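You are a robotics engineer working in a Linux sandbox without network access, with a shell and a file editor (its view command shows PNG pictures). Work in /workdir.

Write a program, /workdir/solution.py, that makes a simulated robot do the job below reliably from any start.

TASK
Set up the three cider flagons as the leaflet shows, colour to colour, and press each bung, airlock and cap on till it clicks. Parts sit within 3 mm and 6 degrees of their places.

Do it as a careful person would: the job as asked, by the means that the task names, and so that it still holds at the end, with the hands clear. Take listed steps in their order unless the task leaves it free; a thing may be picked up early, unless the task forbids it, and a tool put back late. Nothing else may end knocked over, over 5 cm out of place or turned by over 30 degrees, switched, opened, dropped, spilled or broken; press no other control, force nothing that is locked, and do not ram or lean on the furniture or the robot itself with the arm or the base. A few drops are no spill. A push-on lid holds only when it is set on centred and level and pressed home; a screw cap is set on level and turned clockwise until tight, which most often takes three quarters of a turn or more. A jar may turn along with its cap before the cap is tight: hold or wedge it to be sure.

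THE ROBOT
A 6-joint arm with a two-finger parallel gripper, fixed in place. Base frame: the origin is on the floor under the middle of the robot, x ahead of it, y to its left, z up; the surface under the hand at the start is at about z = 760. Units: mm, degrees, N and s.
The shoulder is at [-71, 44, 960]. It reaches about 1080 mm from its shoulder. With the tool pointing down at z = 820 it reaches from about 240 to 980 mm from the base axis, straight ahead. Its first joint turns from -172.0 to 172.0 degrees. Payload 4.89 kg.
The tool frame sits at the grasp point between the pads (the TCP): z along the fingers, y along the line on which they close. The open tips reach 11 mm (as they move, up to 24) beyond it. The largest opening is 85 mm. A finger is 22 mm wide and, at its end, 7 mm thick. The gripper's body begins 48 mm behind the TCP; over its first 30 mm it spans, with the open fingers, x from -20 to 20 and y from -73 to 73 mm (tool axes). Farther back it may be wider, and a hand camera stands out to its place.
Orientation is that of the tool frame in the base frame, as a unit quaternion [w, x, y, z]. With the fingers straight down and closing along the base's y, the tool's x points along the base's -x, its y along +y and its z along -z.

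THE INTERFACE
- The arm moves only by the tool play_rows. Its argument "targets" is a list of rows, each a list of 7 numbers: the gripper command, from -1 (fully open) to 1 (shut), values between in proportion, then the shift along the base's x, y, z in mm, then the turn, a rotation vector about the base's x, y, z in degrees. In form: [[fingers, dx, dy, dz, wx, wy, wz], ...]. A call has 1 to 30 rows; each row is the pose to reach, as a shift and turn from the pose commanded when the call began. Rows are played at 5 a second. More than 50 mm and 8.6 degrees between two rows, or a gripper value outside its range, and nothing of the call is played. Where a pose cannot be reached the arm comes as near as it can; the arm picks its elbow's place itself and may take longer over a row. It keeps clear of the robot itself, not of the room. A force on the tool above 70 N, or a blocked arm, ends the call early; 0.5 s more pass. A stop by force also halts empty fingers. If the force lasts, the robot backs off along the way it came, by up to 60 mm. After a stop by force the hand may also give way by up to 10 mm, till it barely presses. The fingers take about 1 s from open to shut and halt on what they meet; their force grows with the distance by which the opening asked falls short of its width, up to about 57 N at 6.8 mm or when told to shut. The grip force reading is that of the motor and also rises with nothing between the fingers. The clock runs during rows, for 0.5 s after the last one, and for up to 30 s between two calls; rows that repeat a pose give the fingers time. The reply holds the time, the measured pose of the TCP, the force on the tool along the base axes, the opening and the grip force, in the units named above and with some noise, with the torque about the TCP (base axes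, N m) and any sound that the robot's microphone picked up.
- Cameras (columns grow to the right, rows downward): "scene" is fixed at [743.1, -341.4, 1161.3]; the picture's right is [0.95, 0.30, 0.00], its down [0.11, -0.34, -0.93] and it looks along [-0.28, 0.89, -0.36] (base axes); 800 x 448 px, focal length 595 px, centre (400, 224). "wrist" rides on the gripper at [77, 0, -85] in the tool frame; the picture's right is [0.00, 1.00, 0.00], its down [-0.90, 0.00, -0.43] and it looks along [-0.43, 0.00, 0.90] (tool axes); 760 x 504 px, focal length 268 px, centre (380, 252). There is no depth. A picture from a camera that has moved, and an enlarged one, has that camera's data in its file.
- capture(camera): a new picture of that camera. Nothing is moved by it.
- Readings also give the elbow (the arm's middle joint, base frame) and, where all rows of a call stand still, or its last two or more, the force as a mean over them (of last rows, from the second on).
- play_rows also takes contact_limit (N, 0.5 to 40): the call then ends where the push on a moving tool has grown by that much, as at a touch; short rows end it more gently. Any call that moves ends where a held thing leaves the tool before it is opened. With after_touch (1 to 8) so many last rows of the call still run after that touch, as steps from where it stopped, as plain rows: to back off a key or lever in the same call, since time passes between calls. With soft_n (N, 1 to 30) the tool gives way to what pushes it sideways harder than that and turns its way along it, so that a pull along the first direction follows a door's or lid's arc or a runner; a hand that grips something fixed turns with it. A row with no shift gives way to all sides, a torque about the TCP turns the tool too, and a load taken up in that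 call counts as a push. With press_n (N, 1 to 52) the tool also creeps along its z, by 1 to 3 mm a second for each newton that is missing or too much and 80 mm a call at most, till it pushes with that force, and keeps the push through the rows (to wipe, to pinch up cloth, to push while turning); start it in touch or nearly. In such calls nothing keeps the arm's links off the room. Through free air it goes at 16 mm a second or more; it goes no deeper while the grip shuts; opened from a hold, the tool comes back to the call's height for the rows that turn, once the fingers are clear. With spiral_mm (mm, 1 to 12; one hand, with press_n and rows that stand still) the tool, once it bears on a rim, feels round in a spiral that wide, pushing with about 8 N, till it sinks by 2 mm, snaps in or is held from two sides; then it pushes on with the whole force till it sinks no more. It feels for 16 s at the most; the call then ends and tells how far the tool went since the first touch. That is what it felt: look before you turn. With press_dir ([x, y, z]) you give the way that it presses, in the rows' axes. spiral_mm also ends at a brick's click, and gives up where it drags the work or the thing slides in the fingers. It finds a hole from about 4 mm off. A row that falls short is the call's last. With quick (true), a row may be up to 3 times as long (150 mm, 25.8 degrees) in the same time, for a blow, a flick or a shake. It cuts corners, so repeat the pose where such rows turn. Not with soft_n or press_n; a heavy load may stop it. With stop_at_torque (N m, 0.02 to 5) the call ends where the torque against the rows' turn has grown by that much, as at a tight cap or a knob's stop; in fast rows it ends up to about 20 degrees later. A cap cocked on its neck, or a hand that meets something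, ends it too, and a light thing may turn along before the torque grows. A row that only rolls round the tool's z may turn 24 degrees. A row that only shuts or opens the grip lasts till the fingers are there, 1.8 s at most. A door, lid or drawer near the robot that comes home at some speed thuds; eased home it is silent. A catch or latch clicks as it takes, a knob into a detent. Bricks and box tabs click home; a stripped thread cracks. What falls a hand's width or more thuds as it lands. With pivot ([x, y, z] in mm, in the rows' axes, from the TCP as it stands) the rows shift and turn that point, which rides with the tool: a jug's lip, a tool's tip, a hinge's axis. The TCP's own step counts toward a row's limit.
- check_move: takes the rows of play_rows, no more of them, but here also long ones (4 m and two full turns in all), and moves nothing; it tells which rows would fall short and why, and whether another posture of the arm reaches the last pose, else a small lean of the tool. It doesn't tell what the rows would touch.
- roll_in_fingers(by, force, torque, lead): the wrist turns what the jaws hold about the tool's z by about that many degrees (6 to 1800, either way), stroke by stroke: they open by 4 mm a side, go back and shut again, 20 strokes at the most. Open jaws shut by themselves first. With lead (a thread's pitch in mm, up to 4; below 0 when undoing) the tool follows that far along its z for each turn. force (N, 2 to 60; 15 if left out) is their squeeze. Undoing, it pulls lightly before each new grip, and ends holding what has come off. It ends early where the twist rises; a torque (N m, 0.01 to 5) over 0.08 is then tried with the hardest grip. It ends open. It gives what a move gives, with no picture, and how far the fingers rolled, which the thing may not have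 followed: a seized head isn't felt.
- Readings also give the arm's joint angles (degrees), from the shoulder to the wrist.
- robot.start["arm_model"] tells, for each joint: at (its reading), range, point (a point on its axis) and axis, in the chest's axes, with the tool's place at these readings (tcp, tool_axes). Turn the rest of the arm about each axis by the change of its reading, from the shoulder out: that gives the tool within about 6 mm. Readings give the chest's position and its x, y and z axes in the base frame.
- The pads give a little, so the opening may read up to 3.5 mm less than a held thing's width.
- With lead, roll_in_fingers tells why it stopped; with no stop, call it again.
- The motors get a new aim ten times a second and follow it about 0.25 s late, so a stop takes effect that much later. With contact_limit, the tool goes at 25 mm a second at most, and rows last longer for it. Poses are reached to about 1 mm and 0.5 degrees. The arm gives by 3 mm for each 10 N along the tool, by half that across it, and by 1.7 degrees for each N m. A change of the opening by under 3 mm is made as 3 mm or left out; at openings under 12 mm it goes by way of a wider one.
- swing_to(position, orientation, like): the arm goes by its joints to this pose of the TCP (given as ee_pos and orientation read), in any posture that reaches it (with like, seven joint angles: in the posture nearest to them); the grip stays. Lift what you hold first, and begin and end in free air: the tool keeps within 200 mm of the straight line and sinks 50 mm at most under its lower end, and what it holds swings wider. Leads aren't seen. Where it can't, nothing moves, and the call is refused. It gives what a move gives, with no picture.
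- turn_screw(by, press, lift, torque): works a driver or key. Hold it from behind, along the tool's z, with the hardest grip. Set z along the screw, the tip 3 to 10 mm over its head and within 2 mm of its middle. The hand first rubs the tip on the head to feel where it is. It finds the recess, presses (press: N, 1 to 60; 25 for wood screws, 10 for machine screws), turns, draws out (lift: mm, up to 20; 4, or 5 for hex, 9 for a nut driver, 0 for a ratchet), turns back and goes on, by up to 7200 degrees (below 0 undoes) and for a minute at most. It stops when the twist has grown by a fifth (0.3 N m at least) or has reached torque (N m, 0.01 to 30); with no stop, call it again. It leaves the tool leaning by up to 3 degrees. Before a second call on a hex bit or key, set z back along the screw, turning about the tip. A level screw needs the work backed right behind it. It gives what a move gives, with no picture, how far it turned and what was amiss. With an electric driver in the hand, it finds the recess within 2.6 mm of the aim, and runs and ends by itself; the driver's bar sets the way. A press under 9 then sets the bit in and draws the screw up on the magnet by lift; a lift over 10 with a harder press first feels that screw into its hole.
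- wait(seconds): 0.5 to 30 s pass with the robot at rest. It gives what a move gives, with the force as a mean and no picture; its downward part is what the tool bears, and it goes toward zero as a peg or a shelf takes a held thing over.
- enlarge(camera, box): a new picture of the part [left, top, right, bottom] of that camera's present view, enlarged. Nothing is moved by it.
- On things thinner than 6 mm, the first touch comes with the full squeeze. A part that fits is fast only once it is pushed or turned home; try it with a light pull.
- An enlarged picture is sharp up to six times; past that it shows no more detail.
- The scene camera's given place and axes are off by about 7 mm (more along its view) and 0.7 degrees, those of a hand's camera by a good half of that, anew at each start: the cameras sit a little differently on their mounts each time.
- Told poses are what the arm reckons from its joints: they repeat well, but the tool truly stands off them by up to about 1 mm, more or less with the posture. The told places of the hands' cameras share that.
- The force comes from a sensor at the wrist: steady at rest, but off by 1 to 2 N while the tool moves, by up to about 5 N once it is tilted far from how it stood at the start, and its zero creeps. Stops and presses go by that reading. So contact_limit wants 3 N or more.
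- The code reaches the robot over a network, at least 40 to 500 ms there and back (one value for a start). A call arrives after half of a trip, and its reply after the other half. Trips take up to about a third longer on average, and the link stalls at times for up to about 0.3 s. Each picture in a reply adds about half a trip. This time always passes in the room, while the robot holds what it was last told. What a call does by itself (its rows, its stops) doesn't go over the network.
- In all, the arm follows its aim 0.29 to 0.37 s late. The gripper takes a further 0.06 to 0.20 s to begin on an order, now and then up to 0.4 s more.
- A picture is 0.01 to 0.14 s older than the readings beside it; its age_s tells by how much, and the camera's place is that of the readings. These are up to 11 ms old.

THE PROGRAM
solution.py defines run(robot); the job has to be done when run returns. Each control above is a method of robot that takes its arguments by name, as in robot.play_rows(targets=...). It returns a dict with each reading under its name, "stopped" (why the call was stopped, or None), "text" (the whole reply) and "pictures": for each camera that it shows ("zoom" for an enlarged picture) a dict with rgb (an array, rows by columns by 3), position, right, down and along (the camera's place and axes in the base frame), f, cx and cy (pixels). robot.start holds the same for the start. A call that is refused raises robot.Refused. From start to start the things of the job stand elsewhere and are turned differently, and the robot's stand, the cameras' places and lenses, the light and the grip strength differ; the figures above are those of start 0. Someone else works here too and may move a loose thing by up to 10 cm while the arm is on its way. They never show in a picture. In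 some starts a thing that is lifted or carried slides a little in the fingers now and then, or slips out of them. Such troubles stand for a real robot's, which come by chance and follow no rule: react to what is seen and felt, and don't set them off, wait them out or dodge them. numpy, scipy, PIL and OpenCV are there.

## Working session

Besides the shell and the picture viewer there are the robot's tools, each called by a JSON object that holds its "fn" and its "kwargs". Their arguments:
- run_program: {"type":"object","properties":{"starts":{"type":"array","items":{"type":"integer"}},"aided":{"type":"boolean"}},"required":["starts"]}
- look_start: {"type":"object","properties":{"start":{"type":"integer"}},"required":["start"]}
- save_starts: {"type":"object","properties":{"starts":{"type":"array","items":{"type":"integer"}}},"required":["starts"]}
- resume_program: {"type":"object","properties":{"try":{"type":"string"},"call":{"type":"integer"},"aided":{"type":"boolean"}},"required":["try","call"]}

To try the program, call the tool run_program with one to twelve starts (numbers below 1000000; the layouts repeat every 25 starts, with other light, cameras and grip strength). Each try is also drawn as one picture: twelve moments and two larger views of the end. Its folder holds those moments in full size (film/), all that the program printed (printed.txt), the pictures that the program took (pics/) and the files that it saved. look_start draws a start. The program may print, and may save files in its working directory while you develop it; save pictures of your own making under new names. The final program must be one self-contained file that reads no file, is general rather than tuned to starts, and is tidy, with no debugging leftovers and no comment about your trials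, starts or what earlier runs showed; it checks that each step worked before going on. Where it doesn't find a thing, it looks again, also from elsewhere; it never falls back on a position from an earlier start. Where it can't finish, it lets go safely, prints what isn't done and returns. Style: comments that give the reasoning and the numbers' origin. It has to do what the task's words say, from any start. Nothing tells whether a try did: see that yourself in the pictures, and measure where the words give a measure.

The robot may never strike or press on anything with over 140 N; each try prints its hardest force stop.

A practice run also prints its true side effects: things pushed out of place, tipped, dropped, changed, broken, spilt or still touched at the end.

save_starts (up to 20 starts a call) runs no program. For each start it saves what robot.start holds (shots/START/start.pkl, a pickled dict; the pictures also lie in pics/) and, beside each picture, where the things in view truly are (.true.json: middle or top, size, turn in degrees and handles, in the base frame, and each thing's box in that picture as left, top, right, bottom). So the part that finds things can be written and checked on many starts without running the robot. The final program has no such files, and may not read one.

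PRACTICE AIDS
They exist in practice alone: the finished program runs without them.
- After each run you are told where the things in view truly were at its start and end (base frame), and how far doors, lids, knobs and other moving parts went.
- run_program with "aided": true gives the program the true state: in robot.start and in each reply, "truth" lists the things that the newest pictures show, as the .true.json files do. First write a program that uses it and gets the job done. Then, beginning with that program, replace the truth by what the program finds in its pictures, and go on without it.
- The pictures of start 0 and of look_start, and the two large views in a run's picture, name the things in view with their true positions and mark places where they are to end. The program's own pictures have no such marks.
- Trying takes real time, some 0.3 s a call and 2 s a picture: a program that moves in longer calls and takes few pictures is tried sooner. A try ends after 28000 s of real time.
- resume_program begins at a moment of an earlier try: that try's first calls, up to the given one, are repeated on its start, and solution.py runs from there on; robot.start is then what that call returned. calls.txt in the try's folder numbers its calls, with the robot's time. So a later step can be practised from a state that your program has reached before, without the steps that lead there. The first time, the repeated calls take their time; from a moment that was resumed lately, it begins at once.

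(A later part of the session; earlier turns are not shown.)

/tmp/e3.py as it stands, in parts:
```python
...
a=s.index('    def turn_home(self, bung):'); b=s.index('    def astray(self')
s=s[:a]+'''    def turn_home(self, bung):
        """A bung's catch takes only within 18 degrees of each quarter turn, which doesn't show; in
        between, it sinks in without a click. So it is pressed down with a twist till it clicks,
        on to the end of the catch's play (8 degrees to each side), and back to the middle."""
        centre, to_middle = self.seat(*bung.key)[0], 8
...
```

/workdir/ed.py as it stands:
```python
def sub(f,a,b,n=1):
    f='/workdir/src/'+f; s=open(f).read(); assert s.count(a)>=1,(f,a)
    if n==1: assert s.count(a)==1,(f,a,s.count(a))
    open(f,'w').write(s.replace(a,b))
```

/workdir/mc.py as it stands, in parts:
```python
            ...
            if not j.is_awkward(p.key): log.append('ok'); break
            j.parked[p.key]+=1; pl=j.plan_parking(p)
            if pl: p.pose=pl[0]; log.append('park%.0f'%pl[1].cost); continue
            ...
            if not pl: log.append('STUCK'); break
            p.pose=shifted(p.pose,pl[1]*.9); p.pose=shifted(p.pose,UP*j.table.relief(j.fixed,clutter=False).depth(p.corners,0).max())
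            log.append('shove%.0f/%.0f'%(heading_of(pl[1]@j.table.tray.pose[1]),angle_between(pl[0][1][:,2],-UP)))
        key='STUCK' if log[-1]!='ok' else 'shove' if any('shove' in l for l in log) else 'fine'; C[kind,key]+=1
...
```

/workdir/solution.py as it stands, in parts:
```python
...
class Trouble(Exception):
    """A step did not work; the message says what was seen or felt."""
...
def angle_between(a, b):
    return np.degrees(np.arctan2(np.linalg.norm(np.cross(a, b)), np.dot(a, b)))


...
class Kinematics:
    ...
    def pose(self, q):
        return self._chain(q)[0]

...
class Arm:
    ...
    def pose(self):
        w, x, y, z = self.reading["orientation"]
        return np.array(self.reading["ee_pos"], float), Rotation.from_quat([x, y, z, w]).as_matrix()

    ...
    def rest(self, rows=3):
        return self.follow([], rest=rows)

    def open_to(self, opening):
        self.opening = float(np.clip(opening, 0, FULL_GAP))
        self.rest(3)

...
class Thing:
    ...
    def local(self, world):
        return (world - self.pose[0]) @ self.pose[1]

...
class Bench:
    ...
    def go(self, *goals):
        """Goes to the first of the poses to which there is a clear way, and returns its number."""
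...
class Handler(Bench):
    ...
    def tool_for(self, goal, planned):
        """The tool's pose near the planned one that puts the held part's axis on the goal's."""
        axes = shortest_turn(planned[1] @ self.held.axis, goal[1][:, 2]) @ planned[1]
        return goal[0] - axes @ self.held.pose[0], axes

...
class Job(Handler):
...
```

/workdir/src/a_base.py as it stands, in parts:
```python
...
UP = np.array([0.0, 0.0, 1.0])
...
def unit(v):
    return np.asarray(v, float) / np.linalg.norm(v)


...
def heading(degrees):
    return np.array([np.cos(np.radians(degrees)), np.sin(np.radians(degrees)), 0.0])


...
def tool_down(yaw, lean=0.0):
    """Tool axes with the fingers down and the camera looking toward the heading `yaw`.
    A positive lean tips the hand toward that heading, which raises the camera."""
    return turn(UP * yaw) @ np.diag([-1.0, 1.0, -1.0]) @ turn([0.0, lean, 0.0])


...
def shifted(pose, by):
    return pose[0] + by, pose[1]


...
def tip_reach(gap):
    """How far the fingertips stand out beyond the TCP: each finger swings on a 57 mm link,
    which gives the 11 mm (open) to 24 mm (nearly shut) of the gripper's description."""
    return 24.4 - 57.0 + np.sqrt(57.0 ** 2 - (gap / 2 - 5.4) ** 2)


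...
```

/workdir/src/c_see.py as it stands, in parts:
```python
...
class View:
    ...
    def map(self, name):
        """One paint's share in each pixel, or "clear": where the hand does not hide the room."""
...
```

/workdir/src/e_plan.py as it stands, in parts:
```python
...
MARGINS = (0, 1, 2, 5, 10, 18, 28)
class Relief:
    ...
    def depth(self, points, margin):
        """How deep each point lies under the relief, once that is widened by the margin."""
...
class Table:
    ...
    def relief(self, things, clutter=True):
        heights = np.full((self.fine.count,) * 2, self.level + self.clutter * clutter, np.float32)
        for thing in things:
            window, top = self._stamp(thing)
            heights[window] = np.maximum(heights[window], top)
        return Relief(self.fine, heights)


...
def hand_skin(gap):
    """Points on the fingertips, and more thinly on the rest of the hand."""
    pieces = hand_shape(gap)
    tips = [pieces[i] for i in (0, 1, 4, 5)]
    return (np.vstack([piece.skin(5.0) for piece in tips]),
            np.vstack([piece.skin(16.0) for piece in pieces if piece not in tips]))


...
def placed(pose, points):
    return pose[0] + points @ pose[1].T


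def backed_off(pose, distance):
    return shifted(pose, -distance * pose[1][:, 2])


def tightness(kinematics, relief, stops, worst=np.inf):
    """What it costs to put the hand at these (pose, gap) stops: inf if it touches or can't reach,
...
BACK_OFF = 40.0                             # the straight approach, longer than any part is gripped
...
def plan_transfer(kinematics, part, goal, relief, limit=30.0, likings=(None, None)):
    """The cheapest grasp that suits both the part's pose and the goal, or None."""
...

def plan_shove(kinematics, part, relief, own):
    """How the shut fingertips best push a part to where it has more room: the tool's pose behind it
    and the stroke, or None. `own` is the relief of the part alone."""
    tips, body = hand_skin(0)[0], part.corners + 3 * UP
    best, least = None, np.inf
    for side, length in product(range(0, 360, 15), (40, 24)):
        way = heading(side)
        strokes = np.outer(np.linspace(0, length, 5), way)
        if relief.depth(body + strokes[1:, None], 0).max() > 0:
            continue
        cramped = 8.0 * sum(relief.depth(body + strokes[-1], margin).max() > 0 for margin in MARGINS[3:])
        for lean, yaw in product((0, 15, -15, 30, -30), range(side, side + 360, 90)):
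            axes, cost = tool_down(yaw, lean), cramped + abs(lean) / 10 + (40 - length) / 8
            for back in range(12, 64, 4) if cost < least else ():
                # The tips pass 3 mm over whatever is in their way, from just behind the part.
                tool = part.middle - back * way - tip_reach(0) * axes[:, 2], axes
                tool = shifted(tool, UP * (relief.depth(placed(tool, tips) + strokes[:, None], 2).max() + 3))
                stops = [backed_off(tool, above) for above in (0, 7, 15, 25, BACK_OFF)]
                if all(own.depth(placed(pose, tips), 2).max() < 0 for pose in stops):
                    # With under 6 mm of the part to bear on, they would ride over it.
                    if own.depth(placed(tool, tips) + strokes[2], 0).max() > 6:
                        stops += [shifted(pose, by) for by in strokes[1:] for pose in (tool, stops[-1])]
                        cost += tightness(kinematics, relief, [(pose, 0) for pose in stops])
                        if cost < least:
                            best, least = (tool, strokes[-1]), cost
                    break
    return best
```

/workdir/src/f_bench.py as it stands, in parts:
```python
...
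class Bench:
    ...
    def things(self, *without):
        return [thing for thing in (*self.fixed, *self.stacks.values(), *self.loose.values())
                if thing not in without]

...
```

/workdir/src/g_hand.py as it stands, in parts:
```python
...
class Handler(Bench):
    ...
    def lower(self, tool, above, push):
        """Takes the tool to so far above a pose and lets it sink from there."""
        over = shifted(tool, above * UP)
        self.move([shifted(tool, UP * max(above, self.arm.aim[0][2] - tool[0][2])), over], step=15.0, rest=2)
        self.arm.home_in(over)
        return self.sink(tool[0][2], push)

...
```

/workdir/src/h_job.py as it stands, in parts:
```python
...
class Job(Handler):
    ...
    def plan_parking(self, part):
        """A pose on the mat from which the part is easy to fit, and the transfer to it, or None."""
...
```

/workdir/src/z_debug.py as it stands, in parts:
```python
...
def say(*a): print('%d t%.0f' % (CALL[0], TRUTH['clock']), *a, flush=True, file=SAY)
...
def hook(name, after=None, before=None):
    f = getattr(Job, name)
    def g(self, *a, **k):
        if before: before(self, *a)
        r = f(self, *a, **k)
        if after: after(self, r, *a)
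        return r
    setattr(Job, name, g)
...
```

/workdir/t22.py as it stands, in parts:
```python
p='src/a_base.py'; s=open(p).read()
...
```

```bash
cd /workdir && python - <<'E'
from ed import sub
s=open('src/e_plan.py').read()
sub('e_plan.py',s[s.index('def plan_shove'):],'''def behind(part, relief, own, axes, strokes):
    """The pose with these axes from which the shut fingertips move a part along the strokes, and its
    cost. They pass 3 mm over whatever else is in the way. `own` is the relief of the part alone."""
    tips, way = hand_skin(0)[0], unit(strokes[-1])

    def at(back):
        tool = part.middle - back * way - tip_reach(0) * axes[:, 2], axes
        return shifted(tool, UP * (relief.depth(placed(tool, tips) + strokes[:, None], 2).max() + 3))

    for tool in map(at, range(12, 48, 4)):
        if all(own.depth(placed(backed_off(tool, above), tips), 2).max() < 0 for above in (0, 10, 25)):
            # With under 6 mm of the part to bear on, they would ride over it.
            if own.depth(placed(tool, tips) + strokes[2], 0).max() > 6:
                yield tool, 0.0
            break
    # Failing that they drag it by its top, which is less sure; they are to feel for it 3 mm lower.
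    top = own.depth(placed(at(3), tips), 0).max()
    if top > -1.5:
        yield shifted(at(3), (top - 3) * UP), 12.0


def plan_shove(kinematics, part, relief, own):
    """How the shut fingertips best move a part to where it has more room: their pose and their stroke."""
    body = part.corners + 3 * UP
    best, least = None, np.inf
    for side, length in product(range(0, 360, 15), (40, 22)):
        strokes = np.outer(np.linspace(0, length, 5), heading(side))
        if relief.depth(body + strokes[1:, None], 0).max() > 0:
            continue
        cramped = 8.0 * sum(relief.depth(body + strokes[-1], margin).max() > 0 for margin in MARGINS[3:])
        for lean, yaw in product((0, 15, -15, 30, -30, 45, -45), range(side, side + 360, 90)):
            base = cramped + abs(lean) / 10 + (40 - length) / 8
            for tool, cost in behind(part, relief, own, tool_down(yaw, lean), strokes) if base < least else ():
                stops = [(backed_off(shifted(tool, 3 * UP * (cost > 0) + by), above), 0)
                         for by in strokes for above in (0, 15, BACK_OFF)]
                cost += base + tightness(kinematics, relief, stops, least - base - cost)
                if cost < least:
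                    best, least = (tool, strokes[-1]), cost
    return best
''')
s=open('mc.py').read()
s=s.replace("pl=j.plan_parking(p)","pl=plan_transfer(j.kinematics,p,p.pose,j.table.relief(j.things(p)),60.) and j.plan_parking(p)")
s=s.replace("log.append('shove%.0f/%.0f'%(","log.append('shove%s%.0f/%.0f'%('D'*bool(D),").replace("            p.pose=shifted(p.pose,pl[1]*.9)","            D=j.table.relief([p],clutter=False).depth(placed(pl[0],hand_skin(0)[0]),0).max()>0\n            p.pose=shifted(p.pose,pl[1]*.9)")
open('mc.py','w').write(s)
E
(timeout 1500 python mc.py 1 30 9 1 > v/o1.txt 2>&1 & timeout 1500 python mc.py 2 30 23 14 > v/o2.txt 2>&1; wait); cat v/o1.txt v/o2.txt
```

```text
Still running in the background as job /tmp/bash_jobs.1000/a000456affb1 (pid 13364).
```

```bash
cd /workdir && cat > src/z_clumsy.py <<'E'


# ---- development only: lets go of each small part near its seat, to practise picking it up again
RNG = np.random.default_rng(); DROPS = Counter(); _set_in = Job.set_in; _carry = Job.carry; SEATING = [0]
def set_in(j, part):
    SEATING[0] = part.kind != 'flagon'
    try: return _set_in(j, part)
    finally: SEATING[0] = 0
def carry(j, goal, planned, opening):
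    key = j.held.key
    if SEATING[0] and DROPS[key] < (2 if key[1] == 'bung' else 1):
        DROPS[key] += 1
        by = RNG.uniform(20, 110) * heading(RNG.uniform(0, 360))
        j.go(shifted(j.tool_for(goal, planned), 75 * UP + by))
        say('DROP', j.held, 'over', j.table.tray.local(goal[0] + by))
        j.arm.open_to(j.arm.gap + 14); j.arm.rest(5); j.held = None
        raise Trouble(f'let go of the {key[0]} {key[1]} on purpose')
    return _carry(j, goal, planned, opening)
Job.set_in, Job.carry = set_in, carry
hook('shove', lambda j, r, p: say('  SHOVED', p, 'to', j.table.tray.local(p.middle)), lambda j, p: say('SHOVE', p, 'from', j.table.tray.local(p.middle), 'axis', p.axis @ j.table.tray.pose[1]))
_plan_shove = plan_shove
def plan_shove(k, part, relief, own):
    r = _plan_shove(k, part, relief, own)
    if r: say('  stroke', r[1] @ JOB[0].table.tray.pose[1], 'lean %.0f' % angle_between(r[0][1][:, 2], -UP), 'drag' if own.depth(placed(r[0], hand_skin(0)[0]), 0).max() > 0 else 'push')
    return r
_p = print
def print(*a, **k):
    _p(*a, **k) if 'file' in k or not str(a[0]).startswith('Trying') else say('>>>', *a)
E
cat > build.sh <<'E'
#!/bin/bash
cd /workdir; cat src/[a-h]_*.py > solution.py; [ -n "$1" ] && cat src/z_debug.py >> solution.py; [ "$1" = clumsy ] && cat src/z_clumsy.py >> solution.py; python -m py_compile solution.py; wc -l solution.py
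E
cat v/o1.txt v/o2.txt
```

```text
9 airlock stacks 2 [ 45. -45.  36.] tilt 90 head -144 shoveD-90/30 ok 1s
9 airlock stacks 2 [244. 120.  16.] tilt 90 head -16 shove-15/15 park11 ok 4s
9 cap stacks 3 [101.  78.   6.] tilt 180 head -42 STUCK 1s
9 cap stacks 3 [-79. 131.   6.] tilt 180 head -80 shoveD-150/15 shoveD-165/15 park13 park10 ok 140s
9 cap stacks 3 [ 52. -35.  26.] tilt 0 head 0 shoveD-90/45 ok 2s
9 cap stacks 3 [-36. 128.   6.] tilt 0 head 0 shoveD-120/15 shoveD180/15 park13 ok 10s
9 cap stacks 0 [ 13. -18.  12.] tilt 0 head 0 shoveD120/0 park7 ok 3s
23 airlock stacks 0 [-114.   75.   16.] tilt 90 head 170 shove135/0 ok 1s
23 cap stacks 0 [-125.   15.   12.] tilt 0 head 0 shoveD-45/0 park7 ok 3s
23 cap stacks 0 [-22.   1.  12.] tilt 180 head -154 shoveD-0/0 park14 ok 23s
```

```bash
cd /workdir && cat v/o1.txt v/o2.txt; ps aux | grep mc.py | head -4
```

```text
9 airlock stacks 2 [ 45. -45.  36.] tilt 90 head -144 shoveD-90/30 ok 1s
9 airlock stacks 2 [244. 120.  16.] tilt 90 head -16 shove-15/15 park11 ok 4s
9 cap stacks 3 [101.  78.   6.] tilt 180 head -42 STUCK 1s
9 cap stacks 3 [-79. 131.   6.] tilt 180 head -80 shoveD-150/15 shoveD-165/15 park13 park10 ok 140s
9 cap stacks 3 [ 52. -35.  26.] tilt 0 head 0 shoveD-90/45 ok 2s
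9 cap stacks 3 [-36. 128.   6.] tilt 0 head 0 shoveD-120/15 shoveD180/15 park13 ok 10s
9 cap stacks 0 [ 13. -18.  12.] tilt 0 head 0 shoveD120/0 park7 ok 3s
1 airlock stacks 2 [151. 120.  16.] tilt 90 head -7 shoveD-150/0 ok 1s
1 bung stacks 1 [-174.  144.   14.] tilt 66 head -83 shoveD-180/30 park4 ok 4s
1 cap stacks 3 [-185.   12.    7.] tilt 180 head -124 shoveD150/30 park15 ok 23s
1 bung stacks 1 [255.  59.  14.] tilt 66 head 103 shove30/0 park3 ok 4s
1 cap stacks 0 [19. 11. 13.] tilt 0 head 0 shoveD-150/0 park7 ok 3s
[(('airlock', 'fine'), 17), (('airlock', 'shove'), 3), (('bung', 'fine'), 18), (('bung', 'shove'), 2), (('cap', 'STUCK'), 1), (('cap', 'fine'), 13), (('cap', 'shove'), 6)]
23 airlock stacks 0 [-114.   75.   16.] tilt 90 head 170 shove135/0 ok 1s
23 cap stacks 0 [-125.   15.   12.] tilt 0 head 0 shoveD-45/0 park7 ok 3s
23 cap stacks 0 [-22.   1.  12.] tilt 180 head -154 shoveD-0/0 park14 ok 23s
14 airlock stacks 2 [36. 75. 16.] tilt 90 head -180 shoveD45/0 shove135/0 park15 ok 24s
14 cap stacks 3 [-28.  78.   7.] tilt 0 head 0 STUCK 2s
14 bung stacks 1 [-92. 140.  13.] tilt 180 head 40 shoveD-120/15 park24 park4 ok 42s
14 cap stacks 3 [53. 33. 27.] tilt 0 head 0 STUCK 1s
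14 airlock stacks 2 [ 66. 143.  16.] tilt 90 head -10 shove-30/30 ok 3s
14 bung stacks 1 [21. 74. 13.] tilt 180 head 8 shoveD75/0 park12 park16 park4 ok 179s
agent    13369  0.0  0.0   7696  3104 ?        S    17:03   0:00 timeout 1500 python mc.py 2 30 23 14
agent    13726  0.0  0.0   4320  2648 ?        S    17:24   0:00 grep mc.py
```

```bash
cd /workdir && ls && cat build.sh && wc -l src/*
```

```text
__pycache__
build.sh
dev.py
dims.py
dry.py
dry_a.txt
dry_b.txt
dry_c.txt
dry_d.txt
ed.py
found.pkl
mc.py
mont.py
mount0.npy
off.py
old
pics
runs
shots
solution.py
src
start0
summ.py
t.py
t10.py
t11.py
t12.py
t12_026_start1.pkl
t12_026_start8.pkl
t13.py
t14.py
t15.py
t16.py
t17.py
t18.py
t19.py
t2.py
t20.py
t21.py
t22.py
t23.py
t24.py
t25.py
t26.py
t27.py
t28.py
t29.py
t3.py
t30.py
t4.py
t5.py
t6.py
t7.py
t8.py
t9.py
tools.py
v
zs.py
#!/bin/bash
cd /workdir; cat src/[a-h]_*.py > solution.py; [ -n "$1" ] && cat src/z_debug.py >> solution.py; [ "$1" = clumsy ] && cat src/z_clumsy.py >> solution.py; python -m py_compile solution.py; wc -l solution.py
   288 src/a_base.py
   166 src/b_shapes.py
   266 src/c_see.py
   326 src/d_find.py
   347 src/e_plan.py
   295 src/f_bench.py
   250 src/g_hand.py
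   337 src/h_job.py
    28 src/z_clumsy.py
    84 src/z_debug.py
  2387 total
```

```bash
cd /workdir && cat src/g_hand.py
```

```text
# ------------------------------------------------------------------------------------------
# Handling
# ------------------------------------------------------------------------------------------

# By how much the opening asked falls short of the width. 4 to 5 mm give about 25 N, which holds
# thin plastic without harm; rubber gives way and needs 12 mm for that. The full flagon gets all.
SQUEEZE = {"flagon": 12.0, "bung": 12.0, "airlock": 5.0, "cap": 4.5}
GIVE = 0.5               # mm by which the arm and the pads yield to each newton of push
SUNK = 3.5               # a part that has found its way in rests under 2 mm up, on a rim 8 mm or more
ANY_YAW = range(0, 360, 15)


def is_near(a, b):
    """Whether two tool poses are so alike that the room found for one does for the other."""
    return np.linalg.norm(a[0] - b[0]) < 5 and turn_between(a, b) < 8


def resting_poses(kind, spot, lying):
    if not lying:
        return [(spot, np.eye(3))]
    return [(spot + RADIUS[kind] * UP - LENGTH[kind] / 2 * axis, axes_about(axis))
            for axis in map(heading, range(0, 360, 45))]


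class Handler(Bench):
    """Taking, carrying, setting down and turning."""

    def close_on(self, part, tool, width, opening):
        """Goes the last straight stretch to a part and grips it; backs off if that fails."""
        arm = self.arm
        self.move([backed_off(tool, BACK_OFF)], rest=1)
        miss = backed_off(tool, BACK_OFF)[0] - arm.pose[0]
        stop = arm.follow([shifted(tool, miss)], step=4.0, contact_limit=5.0)
        if stop and np.linalg.norm(arm.pose[0] - tool[0]) > 2.5:
            self.release(opening)
            raise Trouble(f"the fingers met something on their way to the {part}")
        arm.open_to(width - SQUEEZE[part.kind])
        if not arm.grips or arm.gap > width + 3:
            gap = arm.gap
            self.release(opening)
            raise Trouble(f"the fingers shut to {gap:.0f} mm on the {part}")

    def ease_off(self):
        """Takes any downward push off."""
        yielded = self.arm.pose[0][2] - self.arm.aim[0][2]
        if yielded > 1:
            self.arm.follow([shifted(self.arm.aim, yielded * UP)], step=2.0)

    def release(self, opening):
        """Opens and backs off. A held part is noted where it is left."""
        arm = self.arm
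        self.ease_off()
        if self.held:
            part, self.held = self.held.at(compose(arm.pose, self.held.pose)), None
            self.loose[part.key], part.freedom = part, LOOSE
        arm.open_to(opening)
        self.move([backed_off(arm.aim, BACK_OFF)], step=10.0)

    def take(self, part, transfer):
        arm = self.arm
        arm.open_to(transfer.take_opening)
        self.go(backed_off(transfer.take, BACK_OFF))
        empty = arm.force[2]
        # A last look, for the part may have been moved while the arm was on its way.
        view, others = self.look(part), self.things(part)
        seen = part.at(part.pose)
        seen.freedom = np.minimum(part.freedom, [2.0, 2.0, 0.5, 1.0, 1.0, 2.0])
        refit(seen, [view], others, 4)
        if support(seen, [view], others)[0] < 0.3 or np.linalg.norm(seen.middle - part.middle) > 3:
            raise Trouble(f"the {part} is no longer where it was seen")
        tool = compose(seen.pose, compose(inverse(part.pose), transfer.take))
        self.close_on(part, tool, transfer.width, transfer.take_opening)
        # The flat pads bring the part's axis midway between them, unless it is taken end to end.
        point, axes = compose(inverse(arm.pose), seen.pose)
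        if abs(axes[1, 2]) < 0.5:
            squared = shortest_turn(axes[:, 2], unit(axes[:, 2] * [1, 0, 1])) @ axes
            pinch = UP * np.mean(GRIPPED[part.kind][:2])
            point, axes = (point + axes @ pinch) * [1, 0, 1] - squared @ pinch, squared
        self.held = self.loose.pop(part.key).at((point, axes))
        if not self.lift(empty, transfer.take_opening):
            if self.proud(part) < SUNK:
                arm.clicks[part.colour] = KINDS.index(part.kind)
            raise Trouble(f"the {part} holds fast")
        self.look_at_held()

    def lift(self, empty, opening):
        """Lifts the held part clear and returns True, or leaves it where it sticks.
        `empty` is the upward force that the hand reads in free air."""
        arm = self.arm
        self.ease_off()
        self.move([shifted(arm.aim, 12 * UP)], step=4.0, rest=2)
        # A small part weighs next to nothing; one that brings 4 N along has a flagon hanging on it.
        if self.held.kind != "flagon" and empty - arm.force[2] > 4:
            self.move([shifted(arm.aim, -12 * UP)], step=4.0)
            self.release(opening)
            return False
        self.move([shifted(arm.aim, (HOVER[self.held.kind] - 12) * UP)], step=15.0, rest=2)
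        return True

    def tool_for(self, goal, planned):
        """The tool's pose near the planned one that puts the held part's axis on the goal's."""
        axes = shortest_turn(planned[1] @ self.held.axis, goal[1][:, 2]) @ planned[1]
        return goal[0] - axes @ self.held.pose[0], axes

    def ways_to_leave(self, goal, like):
        """The (cost, tool pose, opening) with which the part, as it is held, can be left at the goal.
        They cost the more, the further the tool is turned from the pose `like`."""
        width = max(round(self.arm.gap), GRIPPED[self.held.kind][2])       # rubber springs back
        ways = holds(self.kinematics, Grasp(inverse(self.held.pose), width, 0.0), goal,
                     self.table.relief(self.things()), 30.0)
        return [(cost + turn_between(tool, like) / 45, tool, opening) for cost, tool, opening in ways.values()]

    def carry(self, goal, planned, opening):
        """Takes the held part over the goal, and plans anew if it has slid in the fingers.
        Returns the tool's pose and the opening with which to leave it."""
        for _ in range(4):
            if not is_near(self.tool_for(goal, planned), planned):
                ways = self.ways_to_leave(goal, planned)
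                if not ways:
                    break
                _, planned, opening = min(ways, key=itemgetter(0))
            self.go(shifted(self.tool_for(goal, planned), HOVER[self.held.kind] * UP))
            self.look_at_held()
            if is_near(self.tool_for(goal, planned), planned):
                return planned, opening
        raise Trouble(f"the {self.held} has slid too far in the fingers")

    def lower(self, tool, above, push):
        """Takes the tool to so far above a pose and lets it sink from there."""
        over = shifted(tool, above * UP)
        self.move([shifted(tool, UP * max(above, self.arm.aim[0][2] - tool[0][2])), over], step=15.0, rest=2)
        self.arm.home_in(over)
        return self.sink(tool[0][2], push)

    def sink(self, height, push):
        """Lowers the tool till it bears with that push, to 8 mm under a height at the most.
        Returns how far above that height it has come to rest."""
        arm = self.arm
        way = arm.aim[0][2] - height + 8 + GIVE * push
        arm.follow([shifted(arm.aim, -way * UP)], step=2.0, contact_limit=push)
        self.check_grip()
        return arm.pose[0][2] - height

    def twist(self, centre, degrees):
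        """Turns the hand about the vertical through a point, gently: 15 degrees a second."""
        count = int(np.ceil(abs(degrees) / 3))
        self.move([twisted(self.arm.aim, centre, degrees * (i + 1) / count) for i in range(count)])

    def shove(self, part):
        """Pushes a part out of a corner with the shut fingertips."""
        relief, own = self.table.relief(self.things(part)), self.table.relief([part], clutter=False)
        plan = plan_shove(self.kinematics, part, relief, own)
        if not plan:
            raise Trouble(f"there is no room to take hold of the {part}")
        tool, stroke = plan
        self.arm.open_to(0)
        self.go(backed_off(tool, BACK_OFF))
        # It slides at well under 1 N, so a push of 5 N means that something else is in the way.
        self.arm.follow([tool, tool, shifted(tool, stroke)], step=4.0, contact_limit=5.0)
        part.pose = shifted(part.pose, (self.arm.pose[0] - tool[0]) * [1, 1, 0])
        self.move([backed_off(self.arm.aim, BACK_OFF)], step=10.0)

    def free_spots(self, part):
        """Spots on the mat with room for the hand, the roomiest first."""
        plan, level = self.table.coarse, self.table.level
        stacks = [Thing("flagon", colour, self.seat(colour, "flagon"), stack_shape(4)) for colour in COLOURS]
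        heights = self.table.relief(self.things(part) + stacks).grown[0][::plan.cell, ::plan.cell] - level
        low, tall = (plan.cell * ndimage.distance_transform_edt(heights < h) for h in (3, 60))
        points = plan.points(level)
        reach = np.hypot(*(points - self.kinematics.base)[..., :2].T).T
        # Far from low things and farther from tall ones, near the tray, and well within reach.
        worth = (np.minimum(low, 80) + 0.4 * np.minimum(tall, 170)
                 - 0.05 * np.linalg.norm(points - self.middle, axis=2)
                 - 0.3 * np.maximum(np.abs(reach - 600) - 180, 0))
        worth[low < part.size + 12] = -np.inf
        while worth.max() > -np.inf:
            spot = points[np.unravel_index(np.argmax(worth), worth.shape)]
            worth[np.linalg.norm(points - spot, axis=2) < 70] = -np.inf
            yield spot

    def lay_down(self, goal, planned, opening):
        planned, opening = self.carry(goal, planned, opening)
        self.lower(self.tool_for(goal, planned), 25.0, 4.0)
        self.release(opening)

    def put_aside(self):
        """Lays the held part on a free spot, upright or on its side, as far as it rests that way."""
        kind = self.held.kind
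        for spot in islice(self.free_spots(self.held), 4):
            ways = [(*way, goal) for lying in (False, True) if kind != ("flagon" if lying else "airlock")
                    for goal in resting_poses(kind, spot, lying)
                    for way in self.ways_to_leave(goal, self.arm.aim)]
            if ways:
                _, tool, opening, goal = min(ways, key=itemgetter(0))
                return self.lay_down(goal, tool, opening)

    def put_down(self):
        """Sets the held part down just as it is held, on a free spot if the arm gets to one."""
        with suppress(Trouble):
            self.go(*((spot + 170 * UP, self.arm.aim[1]) for spot in islice(self.free_spots(self.held), 6)))
        self.sink(self.table.level, 4.0)
        self.release(self.arm.gap + 12)

    def free_hand(self):
        for way in (self.put_aside, self.put_down):
            if self.held and self.arm.grips:
                with suppress(Trouble):
                    way()
        self.held = None

    def hand_at(self, part, height, gap, aside, sweep=(0, 0), yaws=ANY_YAW):
        """The handiest tool pose with the fingertips at a height along a part that is on its seat, and
        with room to turn about it between the angles of `sweep`. Far out the hand has to lean; then
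        the tips' lower edge is at that height, and the axis passes `aside` mm from their middle."""
        point = self.seat(*part.key)[0] + height * UP
        relief = self.table.relief(self.things(part, self.stacks[part.colour]))
        gaps = gap + 16, round(self.arm.opening)
        found = [(np.inf, None)]
        for lean, yaw in product((0, 15, -15, 30, -30), yaws):
            axes = tool_down(yaw, lean)
            tool = (point + (11 - aside) * abs(axes[2, 0]) * UP
                    - axes @ [-aside * np.sign(lean), 0, tip_reach(gap)], axes)
            stops = [(shifted(twisted(tool, point, angle), above * UP), opening)
                     for angle in np.linspace(*sweep, 7) for above, opening in zip((0, 50), gaps)]
            joints = [self.kinematics.joints(pose) for pose, _ in stops]
            # The last joint can't go all the way round.
            if all(q is not None for q in joints) and np.ptp([q[5] for q in joints]) < 180:
                cost = abs(lean) / 7.5 + self.effort(tool) / 2
                if cost < min(found, key=itemgetter(0))[0]:
                    found.append((cost + tightness(self.kinematics, relief, stops), tool))
        tool = min(found, key=itemgetter(0))[1]
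        if tool is None:
            raise Trouble(f"the hand has no room at the {part}")
        return tool

    @contextmanager
    def gripping(self, part, sweep, push=0.0, yaws=ANY_YAW):
        """Holds a part down on its seat, with room to turn it between the angles of `sweep`."""
        low, _, width, _ = GRIPPED[part.kind]
        tool = self.hand_at(part, low + 2.5, width, 5, sweep, yaws)
        self.go(backed_off(tool, BACK_OFF))
        self.arm.open_to(width + 16)
        self.close_on(part, tool, width, width + 16)
        try:
            self.move([shifted(self.arm.aim, -push * GIVE * UP)], step=1.0)
            yield
        finally:
            self.release(width + 16)
```

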